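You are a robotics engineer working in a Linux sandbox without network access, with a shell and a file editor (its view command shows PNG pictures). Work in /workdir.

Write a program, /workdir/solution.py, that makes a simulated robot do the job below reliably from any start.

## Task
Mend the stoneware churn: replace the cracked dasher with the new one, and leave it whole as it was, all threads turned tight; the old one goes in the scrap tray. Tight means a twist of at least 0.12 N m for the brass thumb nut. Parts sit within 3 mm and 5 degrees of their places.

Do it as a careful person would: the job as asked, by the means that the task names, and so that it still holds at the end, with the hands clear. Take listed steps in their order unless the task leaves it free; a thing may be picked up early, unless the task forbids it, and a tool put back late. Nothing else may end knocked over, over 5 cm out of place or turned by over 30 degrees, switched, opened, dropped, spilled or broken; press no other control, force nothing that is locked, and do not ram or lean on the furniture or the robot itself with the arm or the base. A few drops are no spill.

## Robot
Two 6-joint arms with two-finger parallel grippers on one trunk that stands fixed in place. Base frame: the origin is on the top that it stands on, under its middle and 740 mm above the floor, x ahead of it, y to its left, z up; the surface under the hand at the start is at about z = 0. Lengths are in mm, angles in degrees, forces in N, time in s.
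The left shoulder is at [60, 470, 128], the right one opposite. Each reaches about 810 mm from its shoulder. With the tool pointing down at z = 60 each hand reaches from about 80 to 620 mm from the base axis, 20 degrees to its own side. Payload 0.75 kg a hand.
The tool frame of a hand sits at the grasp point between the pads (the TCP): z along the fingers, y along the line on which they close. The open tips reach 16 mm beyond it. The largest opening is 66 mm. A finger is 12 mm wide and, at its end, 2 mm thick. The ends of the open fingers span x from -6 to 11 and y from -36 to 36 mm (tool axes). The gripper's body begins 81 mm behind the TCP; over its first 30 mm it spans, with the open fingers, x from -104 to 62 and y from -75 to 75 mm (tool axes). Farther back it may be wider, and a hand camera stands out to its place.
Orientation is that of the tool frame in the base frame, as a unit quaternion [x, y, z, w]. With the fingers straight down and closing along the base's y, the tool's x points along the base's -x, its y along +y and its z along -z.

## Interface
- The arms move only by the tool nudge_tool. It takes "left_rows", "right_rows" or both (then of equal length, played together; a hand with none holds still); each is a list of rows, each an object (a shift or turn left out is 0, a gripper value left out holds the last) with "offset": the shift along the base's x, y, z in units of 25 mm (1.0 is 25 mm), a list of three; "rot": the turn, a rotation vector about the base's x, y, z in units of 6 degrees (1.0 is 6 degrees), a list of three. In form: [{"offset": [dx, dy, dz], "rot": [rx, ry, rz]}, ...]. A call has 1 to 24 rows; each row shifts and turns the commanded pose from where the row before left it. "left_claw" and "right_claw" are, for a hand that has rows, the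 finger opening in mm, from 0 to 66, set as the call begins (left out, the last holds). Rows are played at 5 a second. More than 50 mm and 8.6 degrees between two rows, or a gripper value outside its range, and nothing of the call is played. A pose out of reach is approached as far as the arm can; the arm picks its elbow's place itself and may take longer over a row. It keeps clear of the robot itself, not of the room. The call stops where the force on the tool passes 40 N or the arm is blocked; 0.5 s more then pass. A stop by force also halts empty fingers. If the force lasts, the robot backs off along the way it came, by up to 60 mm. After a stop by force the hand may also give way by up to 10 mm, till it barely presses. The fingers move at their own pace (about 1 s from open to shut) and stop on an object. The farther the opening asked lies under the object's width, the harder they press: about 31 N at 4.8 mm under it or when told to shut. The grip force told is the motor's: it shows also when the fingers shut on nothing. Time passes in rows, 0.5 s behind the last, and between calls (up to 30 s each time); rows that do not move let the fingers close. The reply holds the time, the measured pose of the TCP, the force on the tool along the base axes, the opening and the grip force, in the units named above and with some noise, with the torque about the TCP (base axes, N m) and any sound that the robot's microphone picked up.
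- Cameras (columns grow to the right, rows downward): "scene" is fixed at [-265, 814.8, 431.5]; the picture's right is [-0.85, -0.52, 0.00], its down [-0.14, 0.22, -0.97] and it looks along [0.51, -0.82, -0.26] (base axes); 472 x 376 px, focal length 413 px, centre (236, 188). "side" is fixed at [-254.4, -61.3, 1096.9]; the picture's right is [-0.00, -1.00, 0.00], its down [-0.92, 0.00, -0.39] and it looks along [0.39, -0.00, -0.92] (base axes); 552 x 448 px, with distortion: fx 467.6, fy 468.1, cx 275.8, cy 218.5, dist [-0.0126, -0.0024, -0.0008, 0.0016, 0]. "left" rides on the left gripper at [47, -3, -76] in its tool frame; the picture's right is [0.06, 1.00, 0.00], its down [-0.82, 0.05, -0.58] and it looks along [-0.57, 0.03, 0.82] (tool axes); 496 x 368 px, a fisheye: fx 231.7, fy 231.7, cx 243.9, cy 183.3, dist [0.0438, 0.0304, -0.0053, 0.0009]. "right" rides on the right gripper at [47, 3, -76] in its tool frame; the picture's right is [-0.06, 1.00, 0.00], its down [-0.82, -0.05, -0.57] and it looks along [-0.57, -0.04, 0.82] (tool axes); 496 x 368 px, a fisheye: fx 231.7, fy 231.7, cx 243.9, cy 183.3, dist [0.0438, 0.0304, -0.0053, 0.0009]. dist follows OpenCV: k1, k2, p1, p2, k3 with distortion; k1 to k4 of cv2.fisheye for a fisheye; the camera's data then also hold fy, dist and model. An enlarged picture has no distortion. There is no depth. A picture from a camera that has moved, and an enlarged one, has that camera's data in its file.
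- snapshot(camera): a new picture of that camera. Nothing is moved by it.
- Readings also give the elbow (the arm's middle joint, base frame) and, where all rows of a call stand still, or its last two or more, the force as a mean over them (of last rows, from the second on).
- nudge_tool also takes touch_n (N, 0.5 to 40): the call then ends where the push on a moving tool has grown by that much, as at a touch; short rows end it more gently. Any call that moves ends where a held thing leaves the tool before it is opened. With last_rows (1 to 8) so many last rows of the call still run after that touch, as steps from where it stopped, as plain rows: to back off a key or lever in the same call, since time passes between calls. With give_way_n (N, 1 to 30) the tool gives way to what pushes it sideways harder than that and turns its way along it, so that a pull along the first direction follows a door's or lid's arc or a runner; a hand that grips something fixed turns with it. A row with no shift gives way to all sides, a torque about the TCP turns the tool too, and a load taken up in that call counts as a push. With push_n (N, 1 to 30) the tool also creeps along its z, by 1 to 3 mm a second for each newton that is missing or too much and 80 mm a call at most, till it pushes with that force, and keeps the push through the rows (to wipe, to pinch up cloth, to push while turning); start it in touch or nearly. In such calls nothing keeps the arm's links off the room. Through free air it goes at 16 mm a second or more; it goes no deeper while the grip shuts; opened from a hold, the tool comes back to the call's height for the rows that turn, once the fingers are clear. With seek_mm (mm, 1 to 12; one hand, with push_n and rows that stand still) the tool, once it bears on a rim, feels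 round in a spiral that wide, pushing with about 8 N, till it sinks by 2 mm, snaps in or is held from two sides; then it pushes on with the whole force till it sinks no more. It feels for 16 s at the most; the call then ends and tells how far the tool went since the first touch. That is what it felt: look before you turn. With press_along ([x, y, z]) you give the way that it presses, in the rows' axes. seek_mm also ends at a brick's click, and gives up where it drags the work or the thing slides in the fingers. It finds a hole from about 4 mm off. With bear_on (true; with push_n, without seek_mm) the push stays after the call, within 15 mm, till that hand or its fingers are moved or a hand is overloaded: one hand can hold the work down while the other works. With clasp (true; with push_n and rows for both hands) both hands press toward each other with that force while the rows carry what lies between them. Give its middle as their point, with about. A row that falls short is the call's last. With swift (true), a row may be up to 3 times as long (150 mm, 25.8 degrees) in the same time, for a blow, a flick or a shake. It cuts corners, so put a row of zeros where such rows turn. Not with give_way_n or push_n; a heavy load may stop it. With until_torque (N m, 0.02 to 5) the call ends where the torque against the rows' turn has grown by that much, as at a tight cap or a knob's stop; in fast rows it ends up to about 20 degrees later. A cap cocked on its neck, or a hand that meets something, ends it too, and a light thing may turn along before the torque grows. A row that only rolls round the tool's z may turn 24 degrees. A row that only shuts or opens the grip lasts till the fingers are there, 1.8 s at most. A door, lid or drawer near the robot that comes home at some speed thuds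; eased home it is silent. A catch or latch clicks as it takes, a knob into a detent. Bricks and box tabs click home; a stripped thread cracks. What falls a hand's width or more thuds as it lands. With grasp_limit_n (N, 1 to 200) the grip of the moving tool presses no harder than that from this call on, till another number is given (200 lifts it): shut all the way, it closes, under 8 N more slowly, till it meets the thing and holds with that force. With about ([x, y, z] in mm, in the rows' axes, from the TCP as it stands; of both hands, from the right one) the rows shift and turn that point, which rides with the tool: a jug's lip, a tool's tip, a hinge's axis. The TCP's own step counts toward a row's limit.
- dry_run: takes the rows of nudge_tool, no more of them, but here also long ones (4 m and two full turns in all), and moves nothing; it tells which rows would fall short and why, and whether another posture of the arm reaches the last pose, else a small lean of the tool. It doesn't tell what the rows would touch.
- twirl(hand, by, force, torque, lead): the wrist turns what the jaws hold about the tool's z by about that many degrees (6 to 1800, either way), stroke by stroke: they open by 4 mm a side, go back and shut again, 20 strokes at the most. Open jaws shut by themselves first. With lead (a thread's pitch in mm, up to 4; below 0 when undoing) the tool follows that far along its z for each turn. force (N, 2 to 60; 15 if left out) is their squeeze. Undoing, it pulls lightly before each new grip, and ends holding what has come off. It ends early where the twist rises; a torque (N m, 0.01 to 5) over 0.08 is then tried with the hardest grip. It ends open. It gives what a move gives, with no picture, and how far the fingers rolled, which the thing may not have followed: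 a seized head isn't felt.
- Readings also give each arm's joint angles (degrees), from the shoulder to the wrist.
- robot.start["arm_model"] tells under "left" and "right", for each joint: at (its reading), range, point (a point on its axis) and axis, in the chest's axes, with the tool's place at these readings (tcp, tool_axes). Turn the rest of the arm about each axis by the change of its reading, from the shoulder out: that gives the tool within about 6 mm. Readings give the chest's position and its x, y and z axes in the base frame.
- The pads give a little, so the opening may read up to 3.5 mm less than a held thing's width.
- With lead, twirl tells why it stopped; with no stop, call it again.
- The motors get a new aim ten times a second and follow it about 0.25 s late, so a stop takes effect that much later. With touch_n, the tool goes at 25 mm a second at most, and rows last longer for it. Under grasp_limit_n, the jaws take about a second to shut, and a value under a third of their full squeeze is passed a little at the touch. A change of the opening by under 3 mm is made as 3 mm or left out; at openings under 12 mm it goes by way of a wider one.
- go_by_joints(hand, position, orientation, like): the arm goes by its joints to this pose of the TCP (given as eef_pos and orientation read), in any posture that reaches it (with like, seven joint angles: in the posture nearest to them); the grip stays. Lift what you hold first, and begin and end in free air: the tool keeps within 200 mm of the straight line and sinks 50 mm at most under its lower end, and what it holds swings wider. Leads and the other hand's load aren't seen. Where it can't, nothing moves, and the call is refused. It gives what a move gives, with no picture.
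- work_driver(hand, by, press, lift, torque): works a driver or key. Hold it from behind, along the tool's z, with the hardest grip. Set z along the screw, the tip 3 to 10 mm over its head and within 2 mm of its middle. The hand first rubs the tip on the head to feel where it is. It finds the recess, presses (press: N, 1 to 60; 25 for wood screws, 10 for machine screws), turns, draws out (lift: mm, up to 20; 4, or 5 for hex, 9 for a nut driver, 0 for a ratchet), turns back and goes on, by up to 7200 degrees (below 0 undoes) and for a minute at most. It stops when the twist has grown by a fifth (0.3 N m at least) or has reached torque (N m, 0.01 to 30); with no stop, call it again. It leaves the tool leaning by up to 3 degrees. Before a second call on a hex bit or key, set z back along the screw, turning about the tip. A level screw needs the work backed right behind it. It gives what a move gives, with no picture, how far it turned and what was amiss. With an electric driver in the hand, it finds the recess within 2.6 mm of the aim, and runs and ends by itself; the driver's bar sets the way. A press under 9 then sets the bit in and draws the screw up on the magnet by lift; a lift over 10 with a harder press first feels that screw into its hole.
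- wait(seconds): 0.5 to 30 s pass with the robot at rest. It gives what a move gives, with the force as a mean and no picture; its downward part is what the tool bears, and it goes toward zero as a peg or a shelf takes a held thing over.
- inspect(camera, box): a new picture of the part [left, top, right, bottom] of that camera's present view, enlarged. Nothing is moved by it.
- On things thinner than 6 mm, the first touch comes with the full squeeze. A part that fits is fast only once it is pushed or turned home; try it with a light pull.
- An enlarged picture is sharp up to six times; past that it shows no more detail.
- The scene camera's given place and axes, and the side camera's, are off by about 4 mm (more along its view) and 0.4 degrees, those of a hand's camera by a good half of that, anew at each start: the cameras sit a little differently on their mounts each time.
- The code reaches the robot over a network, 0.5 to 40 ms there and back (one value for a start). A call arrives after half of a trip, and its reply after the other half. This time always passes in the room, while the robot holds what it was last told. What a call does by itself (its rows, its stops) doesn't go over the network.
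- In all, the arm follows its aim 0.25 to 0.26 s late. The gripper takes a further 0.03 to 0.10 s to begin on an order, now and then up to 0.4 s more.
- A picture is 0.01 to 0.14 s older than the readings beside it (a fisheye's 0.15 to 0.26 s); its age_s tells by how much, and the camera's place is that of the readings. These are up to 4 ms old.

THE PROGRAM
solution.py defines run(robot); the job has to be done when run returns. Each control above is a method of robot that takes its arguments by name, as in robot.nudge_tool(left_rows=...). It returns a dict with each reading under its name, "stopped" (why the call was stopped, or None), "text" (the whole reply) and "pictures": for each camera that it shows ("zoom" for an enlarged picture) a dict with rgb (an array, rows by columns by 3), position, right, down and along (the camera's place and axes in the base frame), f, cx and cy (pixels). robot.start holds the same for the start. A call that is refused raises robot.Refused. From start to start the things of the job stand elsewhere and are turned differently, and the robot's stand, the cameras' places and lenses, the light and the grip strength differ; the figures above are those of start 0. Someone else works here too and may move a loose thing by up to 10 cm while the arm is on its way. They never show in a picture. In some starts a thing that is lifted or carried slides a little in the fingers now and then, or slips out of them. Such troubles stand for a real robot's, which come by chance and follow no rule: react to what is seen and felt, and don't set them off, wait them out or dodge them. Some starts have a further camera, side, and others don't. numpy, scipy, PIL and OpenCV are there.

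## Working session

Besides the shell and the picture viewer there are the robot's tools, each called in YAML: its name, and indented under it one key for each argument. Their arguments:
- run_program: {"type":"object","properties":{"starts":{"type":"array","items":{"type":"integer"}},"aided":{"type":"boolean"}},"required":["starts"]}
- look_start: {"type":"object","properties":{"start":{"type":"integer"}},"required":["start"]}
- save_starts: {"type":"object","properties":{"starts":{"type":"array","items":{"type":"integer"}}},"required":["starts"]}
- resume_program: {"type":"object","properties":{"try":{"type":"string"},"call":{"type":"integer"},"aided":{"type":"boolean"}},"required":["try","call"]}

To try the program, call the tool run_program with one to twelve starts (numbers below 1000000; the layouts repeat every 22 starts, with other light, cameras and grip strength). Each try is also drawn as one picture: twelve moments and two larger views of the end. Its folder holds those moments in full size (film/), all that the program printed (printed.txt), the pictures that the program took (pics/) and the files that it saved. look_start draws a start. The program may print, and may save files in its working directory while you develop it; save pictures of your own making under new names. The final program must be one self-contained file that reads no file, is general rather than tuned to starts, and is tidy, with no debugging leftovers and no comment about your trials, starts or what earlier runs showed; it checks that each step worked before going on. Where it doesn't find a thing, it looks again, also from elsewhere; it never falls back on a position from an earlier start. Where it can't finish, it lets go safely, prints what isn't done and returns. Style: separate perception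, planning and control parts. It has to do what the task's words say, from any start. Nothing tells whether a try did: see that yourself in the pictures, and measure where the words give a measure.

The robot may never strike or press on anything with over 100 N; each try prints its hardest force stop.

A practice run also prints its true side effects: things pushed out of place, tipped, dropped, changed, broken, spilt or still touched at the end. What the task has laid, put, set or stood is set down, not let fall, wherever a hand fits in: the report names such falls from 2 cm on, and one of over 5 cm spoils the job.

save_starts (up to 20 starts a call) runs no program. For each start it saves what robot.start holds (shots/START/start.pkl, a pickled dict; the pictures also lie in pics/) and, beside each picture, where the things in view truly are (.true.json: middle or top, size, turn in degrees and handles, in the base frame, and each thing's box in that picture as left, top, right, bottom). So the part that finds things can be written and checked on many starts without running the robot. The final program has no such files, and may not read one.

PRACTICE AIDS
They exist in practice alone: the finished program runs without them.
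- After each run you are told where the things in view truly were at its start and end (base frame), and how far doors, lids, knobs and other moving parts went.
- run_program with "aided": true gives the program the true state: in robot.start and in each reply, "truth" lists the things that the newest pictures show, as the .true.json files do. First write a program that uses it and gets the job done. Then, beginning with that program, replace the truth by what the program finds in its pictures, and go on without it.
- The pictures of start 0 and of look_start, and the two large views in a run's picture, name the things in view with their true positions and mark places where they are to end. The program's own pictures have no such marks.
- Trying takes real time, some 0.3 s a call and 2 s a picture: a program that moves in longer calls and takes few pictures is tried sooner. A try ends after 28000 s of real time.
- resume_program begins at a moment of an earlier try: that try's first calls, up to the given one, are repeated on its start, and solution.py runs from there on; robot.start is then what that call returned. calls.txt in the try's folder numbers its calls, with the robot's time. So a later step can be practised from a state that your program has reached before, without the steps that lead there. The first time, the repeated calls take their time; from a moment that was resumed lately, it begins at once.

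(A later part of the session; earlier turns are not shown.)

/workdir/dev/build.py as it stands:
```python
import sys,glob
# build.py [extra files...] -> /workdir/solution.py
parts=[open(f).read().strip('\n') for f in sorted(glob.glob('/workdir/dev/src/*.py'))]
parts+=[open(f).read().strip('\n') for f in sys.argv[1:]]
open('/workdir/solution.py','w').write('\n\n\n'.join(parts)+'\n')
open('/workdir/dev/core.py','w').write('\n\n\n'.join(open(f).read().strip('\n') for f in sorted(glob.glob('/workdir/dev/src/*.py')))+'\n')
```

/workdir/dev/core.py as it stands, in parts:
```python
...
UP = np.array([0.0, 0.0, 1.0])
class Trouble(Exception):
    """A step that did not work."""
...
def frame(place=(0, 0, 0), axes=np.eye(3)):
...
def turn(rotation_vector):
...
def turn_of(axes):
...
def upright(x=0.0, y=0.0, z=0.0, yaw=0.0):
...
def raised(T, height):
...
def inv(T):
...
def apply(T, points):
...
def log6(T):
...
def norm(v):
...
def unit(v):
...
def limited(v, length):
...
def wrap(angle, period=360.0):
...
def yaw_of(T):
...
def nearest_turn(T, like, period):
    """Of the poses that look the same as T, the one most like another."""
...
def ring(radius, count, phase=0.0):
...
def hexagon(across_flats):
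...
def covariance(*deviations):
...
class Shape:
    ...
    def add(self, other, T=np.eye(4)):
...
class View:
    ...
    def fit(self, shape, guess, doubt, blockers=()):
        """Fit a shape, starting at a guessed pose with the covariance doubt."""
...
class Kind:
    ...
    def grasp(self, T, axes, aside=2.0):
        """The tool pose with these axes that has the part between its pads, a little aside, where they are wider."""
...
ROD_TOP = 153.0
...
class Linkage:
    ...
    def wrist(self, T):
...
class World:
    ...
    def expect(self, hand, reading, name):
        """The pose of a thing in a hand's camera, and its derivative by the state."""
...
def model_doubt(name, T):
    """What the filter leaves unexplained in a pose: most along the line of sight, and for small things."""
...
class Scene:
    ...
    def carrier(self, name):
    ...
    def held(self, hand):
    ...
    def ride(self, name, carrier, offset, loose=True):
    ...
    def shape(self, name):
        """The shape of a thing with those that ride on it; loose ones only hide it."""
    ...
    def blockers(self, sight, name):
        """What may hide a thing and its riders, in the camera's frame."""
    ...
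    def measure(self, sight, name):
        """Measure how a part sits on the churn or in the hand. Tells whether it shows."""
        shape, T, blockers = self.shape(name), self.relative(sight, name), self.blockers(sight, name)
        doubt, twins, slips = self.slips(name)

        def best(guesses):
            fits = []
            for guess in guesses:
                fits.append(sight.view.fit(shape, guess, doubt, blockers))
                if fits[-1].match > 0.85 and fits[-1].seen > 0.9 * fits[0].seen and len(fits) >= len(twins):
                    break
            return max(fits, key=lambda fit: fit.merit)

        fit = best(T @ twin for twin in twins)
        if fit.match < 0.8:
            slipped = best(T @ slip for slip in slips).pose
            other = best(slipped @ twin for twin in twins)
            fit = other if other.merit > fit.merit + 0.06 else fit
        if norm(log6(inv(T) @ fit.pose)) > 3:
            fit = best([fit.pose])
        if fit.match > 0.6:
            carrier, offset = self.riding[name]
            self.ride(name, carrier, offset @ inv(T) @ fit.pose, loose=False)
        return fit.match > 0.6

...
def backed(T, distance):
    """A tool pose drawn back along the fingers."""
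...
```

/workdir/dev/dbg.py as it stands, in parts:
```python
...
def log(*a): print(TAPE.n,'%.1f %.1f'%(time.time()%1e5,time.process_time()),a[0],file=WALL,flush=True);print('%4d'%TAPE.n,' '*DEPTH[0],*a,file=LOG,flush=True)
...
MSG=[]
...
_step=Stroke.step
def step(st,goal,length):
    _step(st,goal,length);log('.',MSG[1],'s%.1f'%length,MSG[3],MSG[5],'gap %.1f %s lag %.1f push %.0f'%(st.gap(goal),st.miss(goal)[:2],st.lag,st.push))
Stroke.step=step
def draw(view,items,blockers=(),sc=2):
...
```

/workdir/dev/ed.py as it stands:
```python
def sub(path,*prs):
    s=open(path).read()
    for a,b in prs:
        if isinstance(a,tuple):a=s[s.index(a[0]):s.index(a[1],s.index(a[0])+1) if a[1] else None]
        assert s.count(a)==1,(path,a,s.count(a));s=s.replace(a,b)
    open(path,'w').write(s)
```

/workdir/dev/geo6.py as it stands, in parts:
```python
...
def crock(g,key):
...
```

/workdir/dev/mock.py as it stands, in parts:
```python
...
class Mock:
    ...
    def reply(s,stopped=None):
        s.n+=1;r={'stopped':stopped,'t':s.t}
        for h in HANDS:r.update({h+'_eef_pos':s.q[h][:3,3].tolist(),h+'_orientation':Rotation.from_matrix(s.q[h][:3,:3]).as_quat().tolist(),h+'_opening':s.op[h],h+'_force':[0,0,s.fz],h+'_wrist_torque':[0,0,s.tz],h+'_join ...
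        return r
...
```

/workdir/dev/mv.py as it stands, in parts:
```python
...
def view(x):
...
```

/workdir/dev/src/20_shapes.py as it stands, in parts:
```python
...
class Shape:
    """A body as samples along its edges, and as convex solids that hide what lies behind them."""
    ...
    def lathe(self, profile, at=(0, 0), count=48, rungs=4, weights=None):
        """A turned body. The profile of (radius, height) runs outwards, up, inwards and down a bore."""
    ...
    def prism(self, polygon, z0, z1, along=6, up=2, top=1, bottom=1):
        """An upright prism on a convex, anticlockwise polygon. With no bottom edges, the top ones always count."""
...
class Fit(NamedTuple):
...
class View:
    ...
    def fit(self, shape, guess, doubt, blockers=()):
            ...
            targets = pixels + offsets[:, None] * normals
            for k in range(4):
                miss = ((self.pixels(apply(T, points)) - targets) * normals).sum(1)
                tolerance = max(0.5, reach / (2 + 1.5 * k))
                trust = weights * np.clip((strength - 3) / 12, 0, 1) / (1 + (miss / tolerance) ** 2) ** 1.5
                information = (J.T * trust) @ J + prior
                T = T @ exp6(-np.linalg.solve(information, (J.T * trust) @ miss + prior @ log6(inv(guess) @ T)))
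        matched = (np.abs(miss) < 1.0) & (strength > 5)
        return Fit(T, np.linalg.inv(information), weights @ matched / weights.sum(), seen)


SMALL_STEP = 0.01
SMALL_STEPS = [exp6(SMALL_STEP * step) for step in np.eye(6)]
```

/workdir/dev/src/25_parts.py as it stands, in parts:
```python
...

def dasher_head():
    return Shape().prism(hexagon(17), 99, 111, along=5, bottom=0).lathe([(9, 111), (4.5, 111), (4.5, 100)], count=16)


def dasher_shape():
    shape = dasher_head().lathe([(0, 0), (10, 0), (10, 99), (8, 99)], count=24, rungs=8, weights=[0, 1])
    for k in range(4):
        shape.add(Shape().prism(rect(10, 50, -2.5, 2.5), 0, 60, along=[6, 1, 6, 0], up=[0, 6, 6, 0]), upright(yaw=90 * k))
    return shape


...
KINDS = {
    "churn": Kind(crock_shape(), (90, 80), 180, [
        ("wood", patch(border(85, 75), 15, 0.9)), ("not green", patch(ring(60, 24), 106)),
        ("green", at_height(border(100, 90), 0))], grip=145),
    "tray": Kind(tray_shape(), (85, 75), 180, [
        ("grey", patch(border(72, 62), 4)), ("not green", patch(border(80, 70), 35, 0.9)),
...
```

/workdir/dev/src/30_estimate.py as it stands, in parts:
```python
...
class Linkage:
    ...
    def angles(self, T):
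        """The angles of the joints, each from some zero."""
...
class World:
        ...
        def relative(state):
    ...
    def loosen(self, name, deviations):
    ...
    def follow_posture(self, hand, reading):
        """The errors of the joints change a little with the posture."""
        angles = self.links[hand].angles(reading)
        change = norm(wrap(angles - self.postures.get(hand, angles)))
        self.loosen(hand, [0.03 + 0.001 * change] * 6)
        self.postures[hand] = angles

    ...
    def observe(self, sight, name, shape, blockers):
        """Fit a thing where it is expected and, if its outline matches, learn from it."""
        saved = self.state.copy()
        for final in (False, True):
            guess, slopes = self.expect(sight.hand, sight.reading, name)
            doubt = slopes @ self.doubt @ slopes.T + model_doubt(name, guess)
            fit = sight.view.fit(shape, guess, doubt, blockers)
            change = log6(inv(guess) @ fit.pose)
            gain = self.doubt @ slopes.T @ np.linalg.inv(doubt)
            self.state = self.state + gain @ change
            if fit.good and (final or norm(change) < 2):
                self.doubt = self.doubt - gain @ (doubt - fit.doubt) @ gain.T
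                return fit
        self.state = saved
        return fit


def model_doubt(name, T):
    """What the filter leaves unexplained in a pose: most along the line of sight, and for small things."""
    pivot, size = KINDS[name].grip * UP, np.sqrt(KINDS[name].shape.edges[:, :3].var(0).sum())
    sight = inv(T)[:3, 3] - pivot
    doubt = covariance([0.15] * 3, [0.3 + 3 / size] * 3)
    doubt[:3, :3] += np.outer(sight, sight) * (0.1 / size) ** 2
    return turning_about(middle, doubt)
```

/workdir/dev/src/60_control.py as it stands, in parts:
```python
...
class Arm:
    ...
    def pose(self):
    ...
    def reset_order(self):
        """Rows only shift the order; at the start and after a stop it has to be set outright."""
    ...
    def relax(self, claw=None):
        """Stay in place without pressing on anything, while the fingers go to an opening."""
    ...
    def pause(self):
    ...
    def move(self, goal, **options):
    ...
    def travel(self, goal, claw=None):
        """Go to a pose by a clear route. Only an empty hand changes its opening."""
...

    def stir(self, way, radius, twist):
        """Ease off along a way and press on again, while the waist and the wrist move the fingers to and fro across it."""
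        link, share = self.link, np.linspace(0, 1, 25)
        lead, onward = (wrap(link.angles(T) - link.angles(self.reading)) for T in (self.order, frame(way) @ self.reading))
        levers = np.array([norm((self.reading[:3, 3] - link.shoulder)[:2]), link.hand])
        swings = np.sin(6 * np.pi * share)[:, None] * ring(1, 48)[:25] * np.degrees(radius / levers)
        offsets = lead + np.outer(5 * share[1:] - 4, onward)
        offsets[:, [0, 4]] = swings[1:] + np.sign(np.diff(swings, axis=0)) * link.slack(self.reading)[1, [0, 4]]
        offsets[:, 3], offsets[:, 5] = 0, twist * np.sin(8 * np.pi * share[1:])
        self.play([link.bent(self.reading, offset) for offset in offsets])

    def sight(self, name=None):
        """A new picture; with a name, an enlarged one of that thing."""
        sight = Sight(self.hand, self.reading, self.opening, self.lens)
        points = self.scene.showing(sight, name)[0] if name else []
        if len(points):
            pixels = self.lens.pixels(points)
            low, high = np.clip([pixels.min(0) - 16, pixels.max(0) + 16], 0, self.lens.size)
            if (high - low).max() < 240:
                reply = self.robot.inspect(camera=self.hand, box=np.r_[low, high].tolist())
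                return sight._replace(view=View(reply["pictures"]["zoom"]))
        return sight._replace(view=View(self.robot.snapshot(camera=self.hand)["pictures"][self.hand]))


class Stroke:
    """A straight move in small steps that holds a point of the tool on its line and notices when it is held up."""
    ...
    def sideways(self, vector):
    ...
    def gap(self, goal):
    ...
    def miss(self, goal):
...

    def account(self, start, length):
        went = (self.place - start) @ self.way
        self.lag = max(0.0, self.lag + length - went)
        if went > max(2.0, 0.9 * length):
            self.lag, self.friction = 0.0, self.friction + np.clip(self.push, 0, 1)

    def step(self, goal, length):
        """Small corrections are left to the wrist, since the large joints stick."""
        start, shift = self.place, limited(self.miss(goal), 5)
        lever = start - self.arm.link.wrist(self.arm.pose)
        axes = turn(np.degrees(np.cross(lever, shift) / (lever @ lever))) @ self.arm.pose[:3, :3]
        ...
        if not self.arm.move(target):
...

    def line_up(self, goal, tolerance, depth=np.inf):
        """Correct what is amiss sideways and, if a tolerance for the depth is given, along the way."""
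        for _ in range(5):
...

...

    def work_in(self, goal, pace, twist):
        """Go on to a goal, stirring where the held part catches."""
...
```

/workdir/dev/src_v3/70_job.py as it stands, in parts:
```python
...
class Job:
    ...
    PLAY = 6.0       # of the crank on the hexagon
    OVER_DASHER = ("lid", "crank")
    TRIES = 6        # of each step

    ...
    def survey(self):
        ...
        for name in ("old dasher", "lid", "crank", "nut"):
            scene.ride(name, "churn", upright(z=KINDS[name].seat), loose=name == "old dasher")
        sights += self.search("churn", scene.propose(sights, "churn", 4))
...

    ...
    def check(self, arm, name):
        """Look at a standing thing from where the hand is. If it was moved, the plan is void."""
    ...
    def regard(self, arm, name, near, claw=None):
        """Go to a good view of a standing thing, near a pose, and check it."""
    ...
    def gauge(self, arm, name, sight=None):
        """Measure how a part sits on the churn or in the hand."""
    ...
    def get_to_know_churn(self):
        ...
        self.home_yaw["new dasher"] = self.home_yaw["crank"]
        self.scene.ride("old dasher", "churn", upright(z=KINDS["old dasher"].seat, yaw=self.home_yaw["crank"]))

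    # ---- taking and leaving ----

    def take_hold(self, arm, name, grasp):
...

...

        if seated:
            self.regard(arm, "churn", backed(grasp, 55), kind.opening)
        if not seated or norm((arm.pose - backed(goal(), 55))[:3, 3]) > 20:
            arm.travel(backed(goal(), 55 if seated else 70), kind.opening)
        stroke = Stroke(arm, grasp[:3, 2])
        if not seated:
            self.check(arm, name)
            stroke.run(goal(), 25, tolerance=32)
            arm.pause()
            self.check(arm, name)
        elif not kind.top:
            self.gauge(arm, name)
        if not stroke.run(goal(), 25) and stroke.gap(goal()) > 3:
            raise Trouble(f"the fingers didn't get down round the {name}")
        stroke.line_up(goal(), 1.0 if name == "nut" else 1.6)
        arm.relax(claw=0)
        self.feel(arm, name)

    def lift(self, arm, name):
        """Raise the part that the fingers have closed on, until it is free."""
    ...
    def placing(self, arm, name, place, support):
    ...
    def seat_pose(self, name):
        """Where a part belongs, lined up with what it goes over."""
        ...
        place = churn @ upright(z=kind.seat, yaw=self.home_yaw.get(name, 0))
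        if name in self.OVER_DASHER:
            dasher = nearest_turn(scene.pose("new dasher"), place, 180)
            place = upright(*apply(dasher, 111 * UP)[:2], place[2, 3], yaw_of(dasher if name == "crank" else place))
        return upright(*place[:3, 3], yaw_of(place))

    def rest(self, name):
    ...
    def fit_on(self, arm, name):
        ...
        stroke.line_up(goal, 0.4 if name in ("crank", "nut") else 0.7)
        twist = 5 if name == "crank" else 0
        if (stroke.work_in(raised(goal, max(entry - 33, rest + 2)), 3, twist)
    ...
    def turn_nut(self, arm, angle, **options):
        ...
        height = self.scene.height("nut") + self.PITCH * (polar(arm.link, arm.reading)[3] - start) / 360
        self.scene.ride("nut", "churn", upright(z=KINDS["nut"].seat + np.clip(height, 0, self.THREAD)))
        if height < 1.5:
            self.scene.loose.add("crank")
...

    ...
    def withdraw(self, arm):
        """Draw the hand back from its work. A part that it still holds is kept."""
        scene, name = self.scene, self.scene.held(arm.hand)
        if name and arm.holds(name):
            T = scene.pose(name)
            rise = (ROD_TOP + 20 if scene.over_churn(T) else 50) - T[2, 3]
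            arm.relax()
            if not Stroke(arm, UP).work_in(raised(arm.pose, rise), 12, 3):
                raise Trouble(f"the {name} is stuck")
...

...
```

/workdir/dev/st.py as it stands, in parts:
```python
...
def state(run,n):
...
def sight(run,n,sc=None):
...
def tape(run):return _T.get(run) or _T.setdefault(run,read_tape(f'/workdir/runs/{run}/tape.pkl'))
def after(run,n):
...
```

View /workdir/view/a.png

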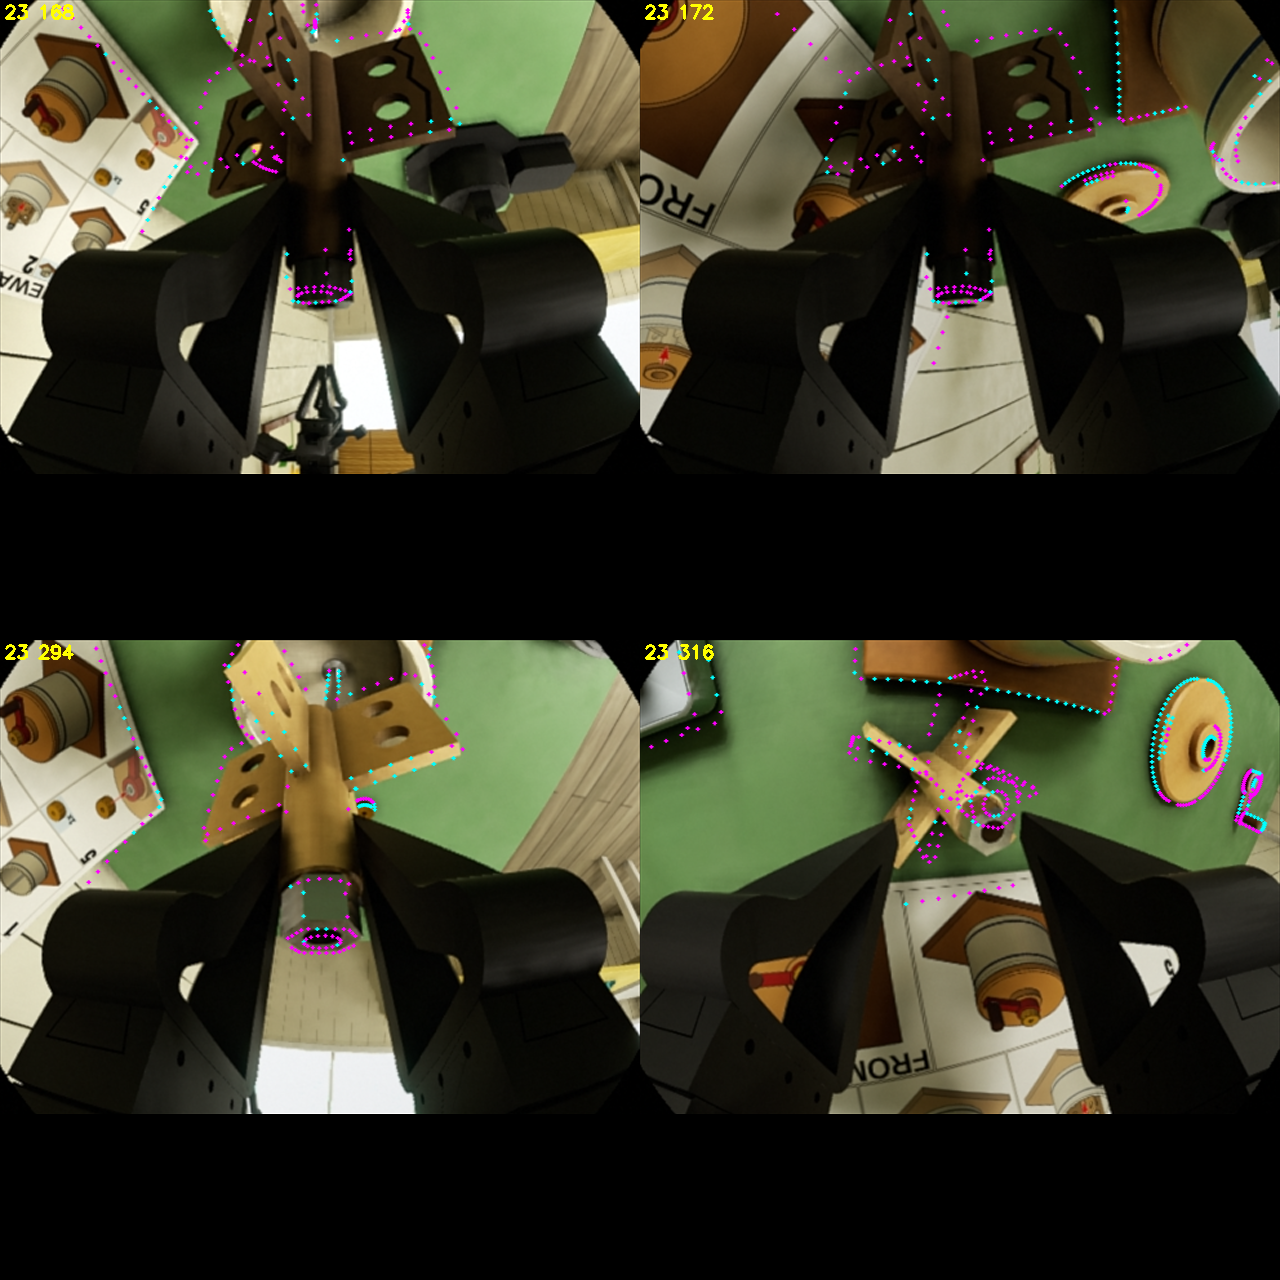

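```bash
cd /workdir/dev; export OMP_NUM_THREADS=1 OPENBLAS_NUM_THREADS=1; sed -i 's/return turning_about(middle, doubt)/return turning_about(pivot, doubt)/' src/30_estimate.py; python build.py; cat > t_obs1.py <<'E'
from st import *
import time
np.set_printoptions(precision=1,suppress=True,linewidth=200)
run='023_start23';t=tape(run)
last=[k for k in range(149) if t[k][0] in('snapshot',) and t[k][1]['camera']=='right'][-1];print(last)
sc=after(run,148);s0=sight(run,last);s=sight(run,149,sc)
sc.world.postures={'right':sc.world.links['right'].angles(s0.reading)}
ims=[]
b=sc.relative(s,'churn');ims.append(draw(s.view,[(sc.shape('churn'),b)],sc.blockers(s,'churn')))
sc.world.follow_posture('right',s.reading);f=sc.world.observe(s,'churn',sc.shape('churn'),sc.blockers(s,'churn'));a=sc.relative(s,'churn')
print(f.match,f.seen,apply(inv(b)@a,[0,0,116])-[0,0,116],log6(inv(b)@a),log6(inv(a)@f.pose))
ims.append(draw(s.view,[(sc.shape('churn'),a)],sc.blockers(s,'churn')))
f=s.view.fit(sc.shape('churn'),b,covariance(6,6,6,2,2,2),sc.blockers(s,'churn'));print(f.match,apply(inv(b)@f.pose,[0,0,116])-[0,0,116],log6(inv(b)@f.pose))
ims.append(draw(s.view,[(sc.shape('churn'),f.pose)],sc.blockers(s,'churn')))
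cv2.imwrite('/workdir/view/a.png',np.hstack(ims[1:])[:,:,::-1])
E
python t_obs1.py
```

```text
31
0.7437885185876109 0.734048688292446 [-0.2 -4.5  3.8] [-1.1 -4.8  3.8 -0.1  0.5  0.4] [ 0.1  0.1  0.   0.  -0.   0. ]
0.6809097638614672 [-0.  -2.8  4.1] [-0.6 -4.4  4.1 -0.8  0.3  0.4]
```

View /workdir/view/a.png

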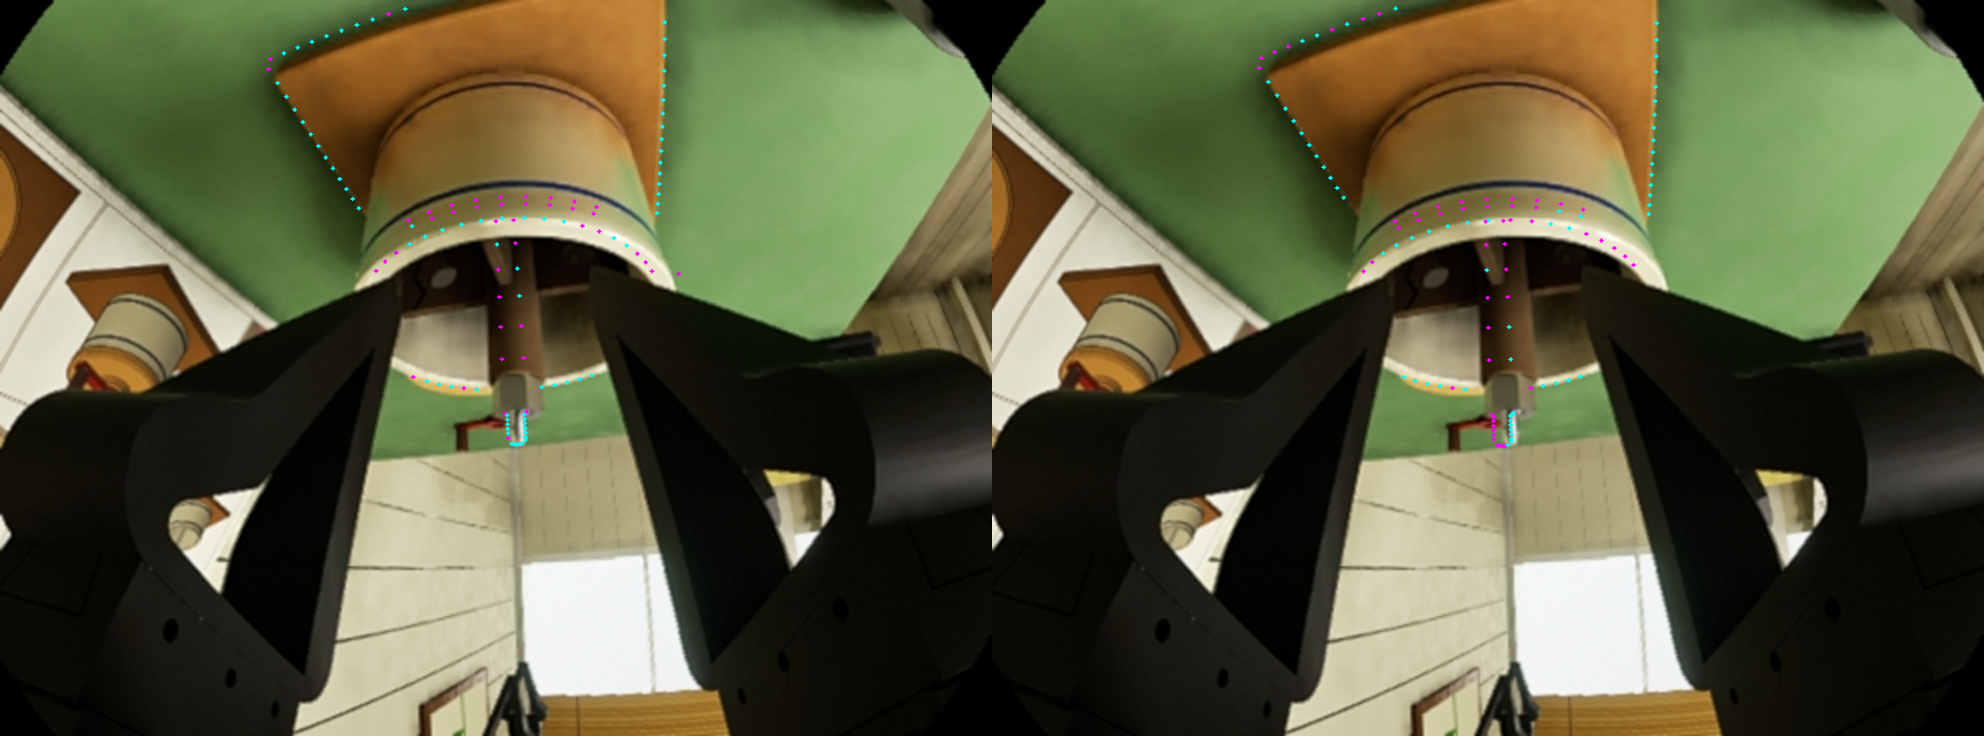

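```bash
cd /workdir/dev; export OMP_NUM_THREADS=1 OPENBLAS_NUM_THREADS=1; cat > t_obs1.py <<'E'
from st import *
import time
np.set_printoptions(precision=1,suppress=True,linewidth=200)
run='023_start23';t=tape(run)
last=31
sc=after(run,148);s0=sight(run,last);s=sight(run,149,sc)
sc.world.postures={'right':sc.world.links['right'].angles(s0.reading)}
sc.world.follow_posture('right',s.reading)
b,sl=sc.world.expect('right',s.reading,'churn');D=sl@sc.world.doubt@sl.T+model_doubt('churn',b);print(np.sqrt(np.diag(D)))
ray=unit(apply(b,100*UP))
for d in (-16,-12,-8,-4,0,4,8):
  for DD in (D,D+covariance(3,3,3,0,0,0)):
    f=s.view.fit(sc.shape('churn'),frame(d*ray)@b,DD,sc.blockers(s,'churn'));print(d,'%.2f'%f.match,apply(inv(b)@f.pose,[0,0,116])-[0,0,116],log6(inv(b)@f.pose))
print(sc.world.state[sc.world.slots['right']],np.sqrt(np.diag(sc.world.doubt))[sc.world.slots['right']])
print([ (k,t[k][1]['camera']) for k in range(50) if t[k][0]=='snapshot'])
E
python t_obs1.py; python /workdir/tools/l.py 023_start23 0 45 '#' 1 | cut -c1-170
```

```text
[2.  3.3 1.6 0.5 0.4 0.6]
-16 0.43 [13.4 -2.5 10.1] [12.9 -2.6 10.1 -0.1  0.3  0.2]
-16 0.53 [12.8 -4.7  3.9] [12.8 -4.6  3.9  0.1  0.   0.3]
-12 0.54 [ 9.5 -3.9  4.2] [ 9.5 -4.5  4.2 -0.3 -0.   0.3]
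-12 0.54 [ 9.1 -4.   4.1] [ 8.8 -4.5  4.1 -0.2  0.1  0.3]
-8 0.59 [ 6.6 -3.6  3.7] [ 7.  -4.5  3.8 -0.4 -0.2  0.4]
-8 0.60 [ 6.7 -3.7  3.8] [ 7.1 -4.5  3.8 -0.4 -0.2  0.3]
-4 0.65 [ 1.3 -3.2  4.1] [ 1.1 -4.4  4.1 -0.6  0.1  0.3]
-4 0.69 [ 0.5 -3.3  4. ] [ 0.4 -4.5  4.  -0.6  0.1  0.3]
0 0.74 [-0.5 -4.4  3.5] [-1.2 -4.7  3.5 -0.1  0.4  0.5]
0 0.75 [-0.2 -4.5  3.7] [-0.7 -4.6  3.7 -0.1  0.3  0.4]
4 0.82 [-7.8 -3.9  3.6] [-8.3 -4.6  3.6 -0.4  0.2  0.5]
4 0.81 [-7.7 -4.   3.8] [-8.2 -4.6  3.8 -0.3  0.2  0.4]
8 0.82 [-8.1 -3.8  3.3] [-8.4 -4.7  3.3 -0.4  0.2  0.5]
8 0.82 [-7.8 -4.   3.7] [-8.2 -4.6  3.7 -0.3  0.2  0.4]
[ 0.9 -0.9  0.2  1.5 -0.5  2.   0.   0.3  0.1] [0.5 0.5 0.7 0.4 0.5 1.2 1.  1.  1. ]
[(6, 'left'), (8, 'left'), (10, 'left'), (12, 'left'), (15, 'right'), (17, 'right'), (19, 'right'), (21, 'right'), (24, 'left'), (27, 'right'), (29, 'right'), (31, 'right'), (34, 'left'), (36, 'left'), (38, 'left'), (40, 'left'), (49, 'left')]
24 # observe churn m 0.92 s 1.00 <[214.8 93.4 0]|-97 t0.0> d [0.9 -0.1 0 0 0 0] TRUE(23) [214, 99] z[0, 153] yaw -96.0 tilt 0
24 # find churn m 0.92 s 1.00 <[214.8 93.4 0]|-97 t0.0> TRUE(23) [214, 99] z[0, 153] yaw -96.0 tilt 0
27 # observe churn m 0.82 s 1.00 <[207.3 82.4 -0]|-96 t0.0> d [0.8 -0.6 0 0 0 0] TRUE(26) [214, 99] z[0, 153] yaw -96.0 tilt 0
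27 # find churn m 0.82 s 1.00 <[207.3 82.4 -0]|-96 t0.0> d [11.9 -6.2 0 0 0 1.1] TRUE(26) [214, 99] z[0, 153] yaw -96.0 tilt 0
29 # find tray m 0.98 s 1.00 <[223.7 -188.7 0]|95 t0.0> TRUE(28) [227, -172] z[0, 35] yaw -85.0 tilt 0
31 # observe new dasher m 0.87 s 1.00 <[44.6 -149.6 0.1]|137 t0.1> d [-0.2 -0.1 0 0 0 -0.1] TRUE(30) [37, -135] z[0, 111] yaw 46.0 tilt 0
31 # find new dasher m 0.87 s 1.00 <[44.6 -149.6 0.1]|137 t0.1> TRUE(30) [37, -135] z[0, 111] yaw 46.0 tilt 0
34 # observe churn m 0.81 s 0.89 <[211 87.2 -0.1]|-96 t0.2> d [-0.5 1.2 0 0 0 -0.4] TRUE(33) [214, 99] z[0, 153] yaw -96.0 tilt 0
34 # measure crank m 0.80 s 0.81 <[211.1 86.8 129.1]|-96 t1.8> d [0 0.2 0.1 0.1 1.6 -0.3] off <[0 0.2 129.1]|-0 t1.6> TRUE(33) [211, 73] z[126, 172] yaw -96.0 tilt 3
34 # measure lid m 0.89 s 0.67 <[210.8 87.1 99.9]|-96 t0.0> d [-0.1 -0.1 0 0 -0.2 -0] off <[-0.1 -0.1 100]|-0 t0.2> TRUE(33) [214, 99] z[100, 128] yaw -96.0 tilt 0
34 # measure nut m 0.83 s 1.00 <[211.3 86.9 141.6]|-96 t0.2> d [-0.1 0.4 -0.3 -0.2 -0.1 -0] off <[-0.1 0.4 141.7]|0 t0.2> TRUE(33) [214, 99] z[142, 154] yaw -96.0 tilt 0
36 # observe churn m 0.88 s 0.84 <[211.4 87.3 -0.1]|-96 t0.2> d [-0.2 0.4 0 0 0 -0.2] TRUE(35) [214, 99] z[0, 153] yaw -96.0 tilt 0
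36 # measure crank m 0.86 s 0.81 <[211.4 86.9 129.1]|-97 t2.9> d [0 -0.1 0.1 -0.4 1.1 0] off <[0 0.1 129.2]|-0 t2.7> TRUE(35) [211, 73] z[126, 172] yaw -96.0 tilt 3
36 # measure lid m 0.91 s 0.67 <[211.3 87.2 100.1]|-96 t0.0> d [0 0.1 0.2 -0.1 0 0] off <[-0.1 0 100.1]|-0 t0.1> TRUE(35) [214, 99] z[100, 128] yaw -96.0 tilt 0
36 # measure nut m 0.79 s 1.00 <[211.2 86.7 141.7]|-96 t0.2> d [0.3 -0.5 0.1 0 0 0] off <[0.2 0 141.8]|0 t0.2> TRUE(35) [214, 99] z[142, 154] yaw -96.0 tilt 0
38 # observe churn m 0.92 s 0.80 <[211.4 87.7 -0.1]|-96 t0.2> d [-0.4 0 0 0 0 0] TRUE(37) [214, 99] z[0, 153] yaw -96.0 tilt 0
38 # measure crank m 0.92 s 0.66 <[211.3 87.3 129]|-96 t3.1> d [0 -0.1 -0.1 0.8 0.2 0.3] off <[0 0 129]|0 t2.9> TRUE(37) [211, 73] z[126, 172] yaw -96.0 tilt 3
38 # measure lid m 0.94 s 0.68 <[211.3 87.5 100.1]|-96 t0.1> d [0.1 0 0 -0.1 0 -0] off <[-0.1 0 100.2]|-0 t0.1> TRUE(37) [214, 99] z[100, 128] yaw -96.0 tilt 0
38 # measure nut m 0.85 s 1.00 <[211.2 87.4 141.7]|-96 t0.1> d [-0.3 -0.1 0 0 -0.1 0] off <[-0.1 -0.1 141.8]|0 t0.2> TRUE(37) [214, 99] z[142, 154] yaw -96.0 tilt 0
40 # observe churn m 0.83 s 0.86 <[211.6 88.4 -0.1]|-97 t0.2> d [-0.7 0.1 0 0 0 -0.2] TRUE(39) [214, 99] z[0, 153] yaw -96.0 tilt 0
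41 # measure nut m 0.83 s 1.00 <[211.3 88.3 141.5]|-97 t0.0> d [-0.2 -0.1 -0.2 0.2 0 -0] off <[-0.3 -0.2 141.6]|0 t0.1> TRUE(39) [214, 99] z[142, 154] yaw -96.0 tilt 0
```

```bash
cd /workdir/dev; export OMP_NUM_THREADS=1 OPENBLAS_NUM_THREADS=1; python - <<'E'
from ed import sub
sub('src/30_estimate.py',
('''        angles = self.links[hand].angles(reading)
        change = norm(wrap(angles - self.postures.get(hand, angles)))
        self.loosen(hand, [0.03 + 0.001 * change] * 6)''','''        angles = self.links[hand].angles(reading)[:5]
        change = norm(wrap(angles - self.postures.get(hand, angles)))
        self.loosen(hand, [0.03 + 0.002 * change] * 6)'''),
('''            fit = sight.view.fit(shape, guess, doubt, blockers)
            change''','''            fit = (sight.view.fit if final else sight.view.fit_in_depth)(shape, guess, doubt, blockers)
            change'''))
sub('src/20_shapes.py',
('''        return Fit(T, np.linalg.inv(information), weights @ matched / weights.sum(), seen)
''','''        return Fit(T, np.linalg.inv(information), weights @ matched / weights.sum(), seen)

    def fit_in_depth(self, shape, guess, doubt, blockers):
        """Fit a shape; after a middling match also start nearer and farther, as one rim may be taken for another."""
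        fit = self.fit(shape, guess, doubt, blockers)
        if fit.match > 0.85:
            return fit
        ray = unit(shape.edges[:, :3].mean(0) - inv(guess)[:3, 3])
        step = ray * min(np.sqrt(ray @ doubt[:3, :3] @ ray), 3)
        others = [self.fit(shape, guess @ frame(k * step), doubt, blockers) for k in (-4, -2, 2, 4)]
        other = max(others, key=lambda other: other.match)
        return other if other.match > fit.match + 0.04 else fit
'''))
sub('src/25_parts.py',
(('def dasher_head','def dasher_shape'),'''def dasher_shaft(rungs):
    """The shaft with its head; the rungs sample its outline below and above the rim of the crock."""
    return (Shape().lathe([(0, 0), (10, 0), (10, 62)], rungs=rungs[0])
            .lathe([(0, 62), (10, 62), (10, 99), (8, 99)], count=24, rungs=rungs[1], weights=[0, 1])
            .prism(hexagon(17), 99, 111, along=5, bottom=0).lathe([(9, 111), (4.5, 111), (4.5, 100)], count=16))


'''))
E
grep -n "dasher_head\|def dasher_shape" -A1 src/25_parts.py
```

```text
45:def dasher_shape():
46:    shape = dasher_head().lathe([(0, 0), (10, 0), (10, 99), (8, 99)], count=24, rungs=8, weights=[0, 1])
47-    for k in range(4):
--
142:                top=dasher_head(), thin=True)
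143-
```

```bash
cd /workdir/dev; export OMP_NUM_THREADS=1 OPENBLAS_NUM_THREADS=1; python - <<'E'
from ed import sub
sub('src/25_parts.py',
(('def dasher_shaft','    for k in range(4):'),'''def dasher_shaft(lower_rungs):
    """Its lower end can't be made out in the dark of the crock."""
    return (Shape().lathe([(0, 0), (10, 0), (10, 62)], rungs=lower_rungs, weights=[0])
            .lathe([(0, 62), (10, 62), (10, 99), (8, 99)], count=24, rungs=3, weights=[0, 1])
            .prism(hexagon(17), 99, 111, along=5, bottom=0).lathe([(9, 111), (4.5, 111), (4.5, 100)], count=16))


def dasher_shape():
    shape = dasher_shaft(5)
'''),('top=dasher_head()','top=dasher_shaft(0)'))
E
python build.py; cat > t_obs2.py <<'E'
# every observe of a run again with the present code, from the recorded state before it
import sys;from st import *
np.set_printoptions(precision=1,suppress=True,linewidth=200)
import re,time
for run in sys.argv[1:]:
    t=tape(run);last={};out=[]
    L={int(m[1]):(m[2],float(m[3])) for m in (re.match(r' *(\d+) +# observe ([a-z ]+?) (?:True|False) m (\S+)',l) for l in open(f'/workdir/runs/{run}/log.txt')) if m}
    for n,(name,m0) in L.items():
        if n>=len(t)-1:continue
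        sc=after(run,n-1);s=sight(run,n,sc);p=last.get(s.hand);last[s.hand]=sc.world.links[s.hand].angles(s.reading)[:5]
        if n<33 or name not in sc.standing or sc.carrier(name):continue
        sc.loose=set(getattr(sc,'loose',()))-{'old dasher'};sc.world.postures={s.hand:p} if p is not None else {}
        b=sc.relative(s,name);old=after(run,n);old.readings=sc.readings;o=old.relative(s,name) if name in old.standing else b
        sc.world.follow_posture(s.hand,s.reading);sc.world.loosen(name,[.3,.3,0,0,0,.3*bool(KINDS[name].period)])
        f=sc.world.observe(s,name,sc.shape(name),sc.blockers(s,name));a=sc.relative(s,name);g=KINDS[name].grip*UP
        d=apply(inv(o)@a,g)-g;out.append((f.match-m0,norm(d)))
        if norm(d)>1.5 or abs(f.match-m0)>.06 or not f.good:print(run,n,name,'m %.2f -> %.2f s %.2f'%(m0,f.match,f.seen),f.good,d)
    print(run,len(out),np.round(np.mean(out,0),3).tolist())
E
(python t_obs2.py 023_start23 021_start15 022_start31 > /tmp/o1.txt &  python t_obs2.py 023_start26 021_start5 022_start37 > /tmp/o2.txt; wait); cat /tmp/o1.txt /tmp/o2.txt
```

```text
023_start23 93 nut m 0.74 -> 0.77 s 1.00 True [ 0.5 -0.   1.4]
023_start23 149 churn m 0.75 -> 0.82 s 0.76 True [-7.4  0.5  0.3]
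023_start23 180 old dasher m 0.83 -> 0.41 s 0.96 False [ 7.9 -2.4  0.9]
023_start23 211 new dasher m 0.92 -> 0.14 s 0.98 False [-24.7 -62.4   0.1]
023_start23 221 new dasher m 0.78 -> 0.85 s 1.00 True [-0.2 -0.2 -0. ]
023_start23 238 churn m 0.83 -> 0.93 s 0.70 True [-1.5  0.6 -1. ]
023_start23 294 churn m 0.75 -> 1.00 s 0.13 True [-2.4  0.2  0.7]
023_start23 316 new dasher m 0.25 -> 0.29 s 0.98 False [ 0.  0. -0.]
023_start23 323 new dasher m 0.86 -> 0.45 s 0.99 False [14.3 -1.2 -0.1]
023_start23 391 churn m 0.78 -> 0.88 s 0.53 True [-0.5  0.5  0. ]
023_start23 483 churn m 0.73 -> 0.88 s 0.58 True [-1.   2.2  2.2]
023_start23 707 churn m 0.78 -> 0.88 s 0.68 True [ 0.1 -0.3 -0. ]
023_start23 781 churn m 0.83 -> 0.89 s 0.69 True [ 0.1 -0.1 -0. ]
023_start23 844 churn m 0.83 -> 0.90 s 0.73 True [ 0.2 -0.3 -0.1]
023_start23 58 [-0.006, 2.024]
021_start15 21 [0.006, 0.195]
022_start31 145 churn m 0.75 -> 0.84 s 0.83 True [ 0.7 -0.2  0.2]
022_start31 240 churn m 0.85 -> 0.89 s 0.60 True [-0.6 -1.5  1.1]
022_start31 313 nut m 0.73 -> 0.83 s 1.00 True [ 0.2 -0.1 -0. ]
022_start31 52 [0.008, 0.184]
023_start26 149 churn m 0.79 -> 0.86 s 0.81 True [0.5 0.2 0.2]
023_start26 354 churn m 0.74 -> 0.81 s 0.76 True [-0.1 -0.1  0.3]
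023_start26 375 churn m 0.87 -> 0.93 s 0.65 True [0.5 0.2 0.1]
023_start26 464 churn m 0.71 -> 0.90 s 0.51 True [ 0.4  0.2 -0.3]
023_start26 587 churn m 0.67 -> 0.75 s 0.77 True [-1.6  0.1  1.4]
023_start26 613 churn m 0.77 -> 0.83 s 0.63 True [ 0.  -0.1 -0.4]
023_start26 629 churn m 0.80 -> 0.87 s 0.80 True [-0.3 -0.2  0. ]
023_start26 643 churn m 0.79 -> 0.85 s 0.79 True [-0.1 -0.1  0. ]
023_start26 780 churn m 0.83 -> 0.89 s 0.84 True [-0.1 -0.1  0.1]
023_start26 789 churn m 0.75 -> 0.83 s 0.72 True [-0.3 -0.2 -0.1]
023_start26 793 churn m 0.79 -> 0.87 s 0.69 True [-0.2 -0.2  0.1]
023_start26 797 churn m 0.77 -> 0.84 s 0.67 True [-0.2 -0.2 -0. ]
023_start26 801 churn m 0.77 -> 0.88 s 0.67 True [-0.1 -0.2 -0. ]
023_start26 806 churn m 0.75 -> 0.85 s 0.70 True [-0.2 -0.1  0. ]
023_start26 810 churn m 0.78 -> 0.86 s 0.68 True [-0.2 -0.  -0. ]
023_start26 816 churn m 0.80 -> 0.88 s 0.61 True [-0.4 -0.1 -0.1]
023_start26 55 [0.027, 0.255]
021_start5 163 churn m 0.73 -> 0.86 s 0.85 True [ 0.7 -0.   0.2]
021_start5 195 new dasher m 0.83 -> 0.89 s 1.00 True [ 1.  -0.8 -1.7]
021_start5 213 new dasher m 0.89 -> 0.87 s 1.00 True [ 0.9 -0.1 -2.5]
021_start5 286 churn m 0.82 -> 0.93 s 0.56 True [ 0.2 -0.5  0.3]
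021_start5 441 churn m 0.71 -> 0.78 s 0.72 True [0.1 0.2 0.3]
021_start5 49 [0.011, 0.256]
022_start37 143 lid m 0.77 -> 0.84 s 0.92 True [ 0.  -0.   0.7]
022_start37 257 churn m 0.82 -> 0.92 s 0.88 True [-0.3  0.3 -0.1]
022_start37 282 churn m 0.72 -> 0.78 s 0.66 True [-0.2 -0.1  0.4]
022_start37 301 churn m 0.77 -> 0.89 s 0.61 True [-1.1  1.4  0.5]
022_start37 331 crank m 0.66 -> 0.83 s 1.00 True [ 0.2 -0.1 -0.8]
022_start37 466 churn m 0.64 -> 0.63 s 0.77 False [-0.  0.  0.]
022_start37 68 [0.012, 0.274]
```

```bash
cd /workdir/dev; export OMP_NUM_THREADS=1 OPENBLAS_NUM_THREADS=1; python - <<'E'
from ed import sub
sub('src/60_control.py',
(('    def stir(self','    def sight(self'),''),
(('    def step(self, goal, length):','    def line_up'),'''    def step(self, goal, length, lean=0.7):
        """Small corrections are left to the wrist, up to some lean, since the large joints stick."""
        start, shift = self.place, limited(self.miss(goal), 6)
        lever = start - self.arm.link.wrist(self.arm.pose)
        axes = turn(np.degrees(np.cross(lever, shift) / (lever @ lever))) @ self.arm.pose[:3, :3]
        axes = turn(limited(self.sideways(turn_of(axes @ goal[:3, :3].T)), lean)) @ goal[:3, :3]
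        if not self.arm.move(frame(start + shift + length * self.way, axes) @ frame(-np.array(self.point))):
            raise Trouble("the hand was stopped")
        went = (self.place - start) @ self.way
        self.lag = max(0.0, self.lag + length - went) * (length >= 0)
        if went > max(2.0, 0.9 * length):
            self.lag, self.friction = 0.0, self.friction + np.clip(self.push, 0, 1)

'''),
(('    def account','    def step'),''),
(('    def work_in',''),'''    def feel_round(self, goal, twist):
        """Slide to and fro across the line under a light touch, ever wider. Tells whether the tool then sank on."""
        level = self.gap(goal)
        for k in range(40):
            spread = 1 + k / 40
            aside = upright(*ring(2.4 * spread, 1, 155 * k)[0]) @ goal @ upright(yaw=twist * spread * np.sin(2 * k))
            self.step(aside, 0.8 if self.lag < 4 else -1.2, lean=2)
            if self.gap(goal) < level - 1.2:
                self.lag = 0.0
                return True
        return False

    def work_in(self, goal, pace, twist=0.0):
        """Go on to a goal, feeling round where the held part catches."""
        for _ in range(8):
            if self.run(goal, pace, lag=pace + 1.5):
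                return True
            if not self.feel_round(goal, twist):
                break
        return False
'''))
sub('src/70_job.py',
('    OVER_DASHER = ("lid", "crank")\n','    BELOW = {"lid": "new dasher", "crank": "new dasher", "nut": "crank"}   # the part that each is lined up with\n'),
('loose=name == "old dasher")','loose=False)'),
('yaw=self.home_yaw["crank"]))\n\n    # ---- taking','yaw=self.home_yaw["crank"]), loose=False)\n\n    # ---- taking'),
(('''        if seated:
            self.regard''','''        if not stroke.run(goal(), 25) and'''),'''        stroke = Stroke(arm, grasp[:3, 2])
        if seated:
            self.regard(arm, "churn", backed(grasp, 55), kind.opening)
            if norm(log6(inv(arm.pose) @ backed(goal(), 55))) > 20:
                arm.travel(backed(goal(), 55))
                scene.observe(arm.sight(), "churn")
            if not kind.top:
                self.gauge(arm, name)
        else:
            arm.travel(backed(goal(), 70), kind.opening)
            self.check(arm, name)
            stroke.run(goal(), 25, tolerance=32)
            arm.pause()
            self.check(arm, name)
'''),
(('''        if name in self.OVER_DASHER:
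            dasher''','''        return upright(*place[:3, 3]'''),'''        if name in self.BELOW:
            below = nearest_turn(scene.pose(self.BELOW[name]), place, 180)
            middle = apply(below, (KINDS["crank"].seat - KINDS[self.BELOW[name]].seat) * UP)
            place = upright(*middle[:2], place[2, 3], yaw_of(below if name == "crank" else place))
'''),
('''        if name in self.OVER_DASHER:
            self.gauge(arm, "new dasher")
        arm.travel(raised(aim(), hover))
        self.gauge(arm, name)
''','''        if name in self.BELOW:
            scene.measure(arm.sight(self.BELOW[name]), self.BELOW[name])
        arm.travel(raised(aim(), hover))
        self.gauge(arm, name)
        scene.observe(arm.sight(), "churn")
'''),
('twist = 5 if name == "crank" else 0','twist = 4 if name == "crank" else 0'),
('''        self.scene.ride("nut", "churn", upright(z=KINDS["nut"].seat + np.clip(height, 0, self.THREAD)))
''','''        middle = self.scene.riding["nut"][1][:2, 3]
        self.scene.ride("nut", "churn", upright(*middle, KINDS["nut"].seat + np.clip(height, 0, self.THREAD)))
'''),
('''        scene, name = self.scene, self.scene.held(arm.hand)
        if name and arm.holds''','''        scene, name = self.scene, self.scene.held(arm.hand)
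        arm.reset_order()
        if name and arm.holds'''),
('work_in(raised(arm.pose, rise), 12, 3)','work_in(raised(arm.pose, rise), 12)'))
sub('mock.py',("r={'stopped':stopped,'t':s.t}","r={'stopped':stopped,'t':s.t,'text':''}"))
sub('dbg.py',("""def step(st,goal,length):
    _step(st,goal,length);log('.',MSG[1],'s%.1f'%length,MSG[3],MSG[5],'gap %.1f %s lag %.1f push %.0f'%(st.gap(goal),st.miss(goal)[:2],st.lag,st.push))""",
"""def step(st,goal,length,lean=.7):
    if lean==.7:GOAL[0]=goal
    _step(st,goal,length,lean);log('.',MSG[1],'s%.1f'%length,MSG[3],MSG[5],'gap %.1f %s lag %.1f push %.0f'%(st.gap(goal),st.miss(GOAL[0])[:2],st.lag,st.push),'' if lean==.7 else 'aim %s'%(GOAL[0]-goal)[:2,3])
GOAL=[None]"""))
E
cat > x_trials.py <<'E'
# ---- experiment: repeated insertions with made-up errors ----
_fit_on=Job.fit_on;DONE=set()
def trials(self,arm,name):
    scene, kind = self.scene, KINDS[name]
    entry, hover = kind.entry - kind.seat, ROD_TOP + 14 - kind.seat
    rest = self.rest(name)
    goal0 = self.placing(arm, name, self.seat_pose(name), "churn")
    turned = upright(yaw=yaw_of(inv(self.seat_pose(name)) @ goal0 @ scene.riding[name][1]))
    def aim():
        offset = scene.riding[name][1]
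        return nearest_turn(self.seat_pose(name) @ turned, goal0 @ offset, kind.period) @ inv(offset)
    r={'new dasher':1.0,'lid':2.5,'crank':1.0,'nut':1.4}[name]
    for k,e in enumerate(ring(r,5 if name!='lid' else 2,10)):
        if k%3==0:
            self.regard(arm, "churn", raised(goal0, hover + 10))
            if name in self.BELOW:scene.measure(arm.sight(self.BELOW[name]), self.BELOW[name])
        arm.travel(raised(aim(), hover))
        before=scene.riding[name][1];self.gauge(arm, name)
        log('X slip',log6(inv(before)@scene.riding[name][1]))
        scene.observe(arm.sight(), "churn")
        goal=frame((*e,0))@aim()
        if name=='crank':goal=goal@upright(yaw=(2,-2,0)[k%3])
        stroke = Stroke(arm, -UP, scene.riding[name][1][:3, 3])
        stroke.run(raised(goal, entry + 4), 5)
        stroke.line_up(goal, 0.4 if name in ("crank", "nut") else 0.7)
        n0=TAPE.n
        ok=stroke.work_in(raised(goal, max(entry - {'lid':31}.get(name,19), rest + 2)), 3, 4 if name == "crank" else 0)
        log('X trial',name,e,ok,'calls',n0,TAPE.n,TAPE.n-n0,'gap %.1f'%(stroke.gap(goal)-rest))
        arm.relax();up=Stroke(arm,UP)
        up.run(raised(goal,hover),5,10,12)
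def fit_on(self,arm,name):
    if name not in DONE:
        DONE.add(name);trials(self,arm,name)
    return _fit_on(self,arm,name)
Job.fit_on=fit_on
E
python build.py; (python mock.py 2 9 > /tmp/m1.txt & python mock.py 1 5 >/tmp/m2.txt; wait); cat /tmp/m1.txt /tmp/m2.txt
```

```text
  strain [ 85.2 191.1 153.4  -0.1  20.2   0.1]
  strain [ 91.6 186.3 153.3   0.   20.1   0.1]
  strain [ 98.1 181.6 153.3   0.1  20.1   0.1]
  strain [ 98.1 181.6 153.3   0.1  20.1   0.1]
  strain [ 98.1 181.6 153.3   0.1  20.1   0.1]
  strain [ 98.1 185.1 141.7   0.1  20.    0.1]
  strain [ 98.2 188.9 129.8   0.   19.9   0. ]
The churn is mended.
2 sim 434s calls 320 pics 83 cpu 13s nut:l r423/-149/0 crank:l r424/53/0 lid:l r425/0/0 old:r r551/0/20 new:r r204/0/20 lid:l r258/0/0 crank:l r302/14/0 nut:l r302/0/0 nut:l r423/149/0
The churn is mended.
9 sim 422s calls 298 pics 84 cpu 10s nut:l r487/-149/0 crank:l r489/-29/0 lid:l r489/0/0 old:r r504/0/10 new:r r331/0/20 lid:l r302/0/0 crank:l r312/0/0 nut:l r303/-59/0 nut:l r487/149/0
The churn is mended.
1 sim 424s calls 302 pics 84 cpu 16s nut:l r401/-149/0 crank:l r403/-28/0 lid:l r403/0/0 old:r r591/0/30 new:l r607/-19/20 lid:l r307/0/0 crank:l r304/0/0 nut:l r234/59/0 nut:l r401/149/0
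The churn is mended.
5 sim 407s calls 290 pics 83 cpu 11s nut:l r503/-149/0 crank:l r505/-45/0 lid:l r503/0/10 old:r r518/0/10 new:r r298/0/20 lid:l r297/0/10 crank:l r302/-29/0 nut:l r291/0/10 nut:l r503/149/0
```

```bash
cd /workdir/dev; python build.py dbg.py x_trials.py tape.py
```

```text
(no output)
```

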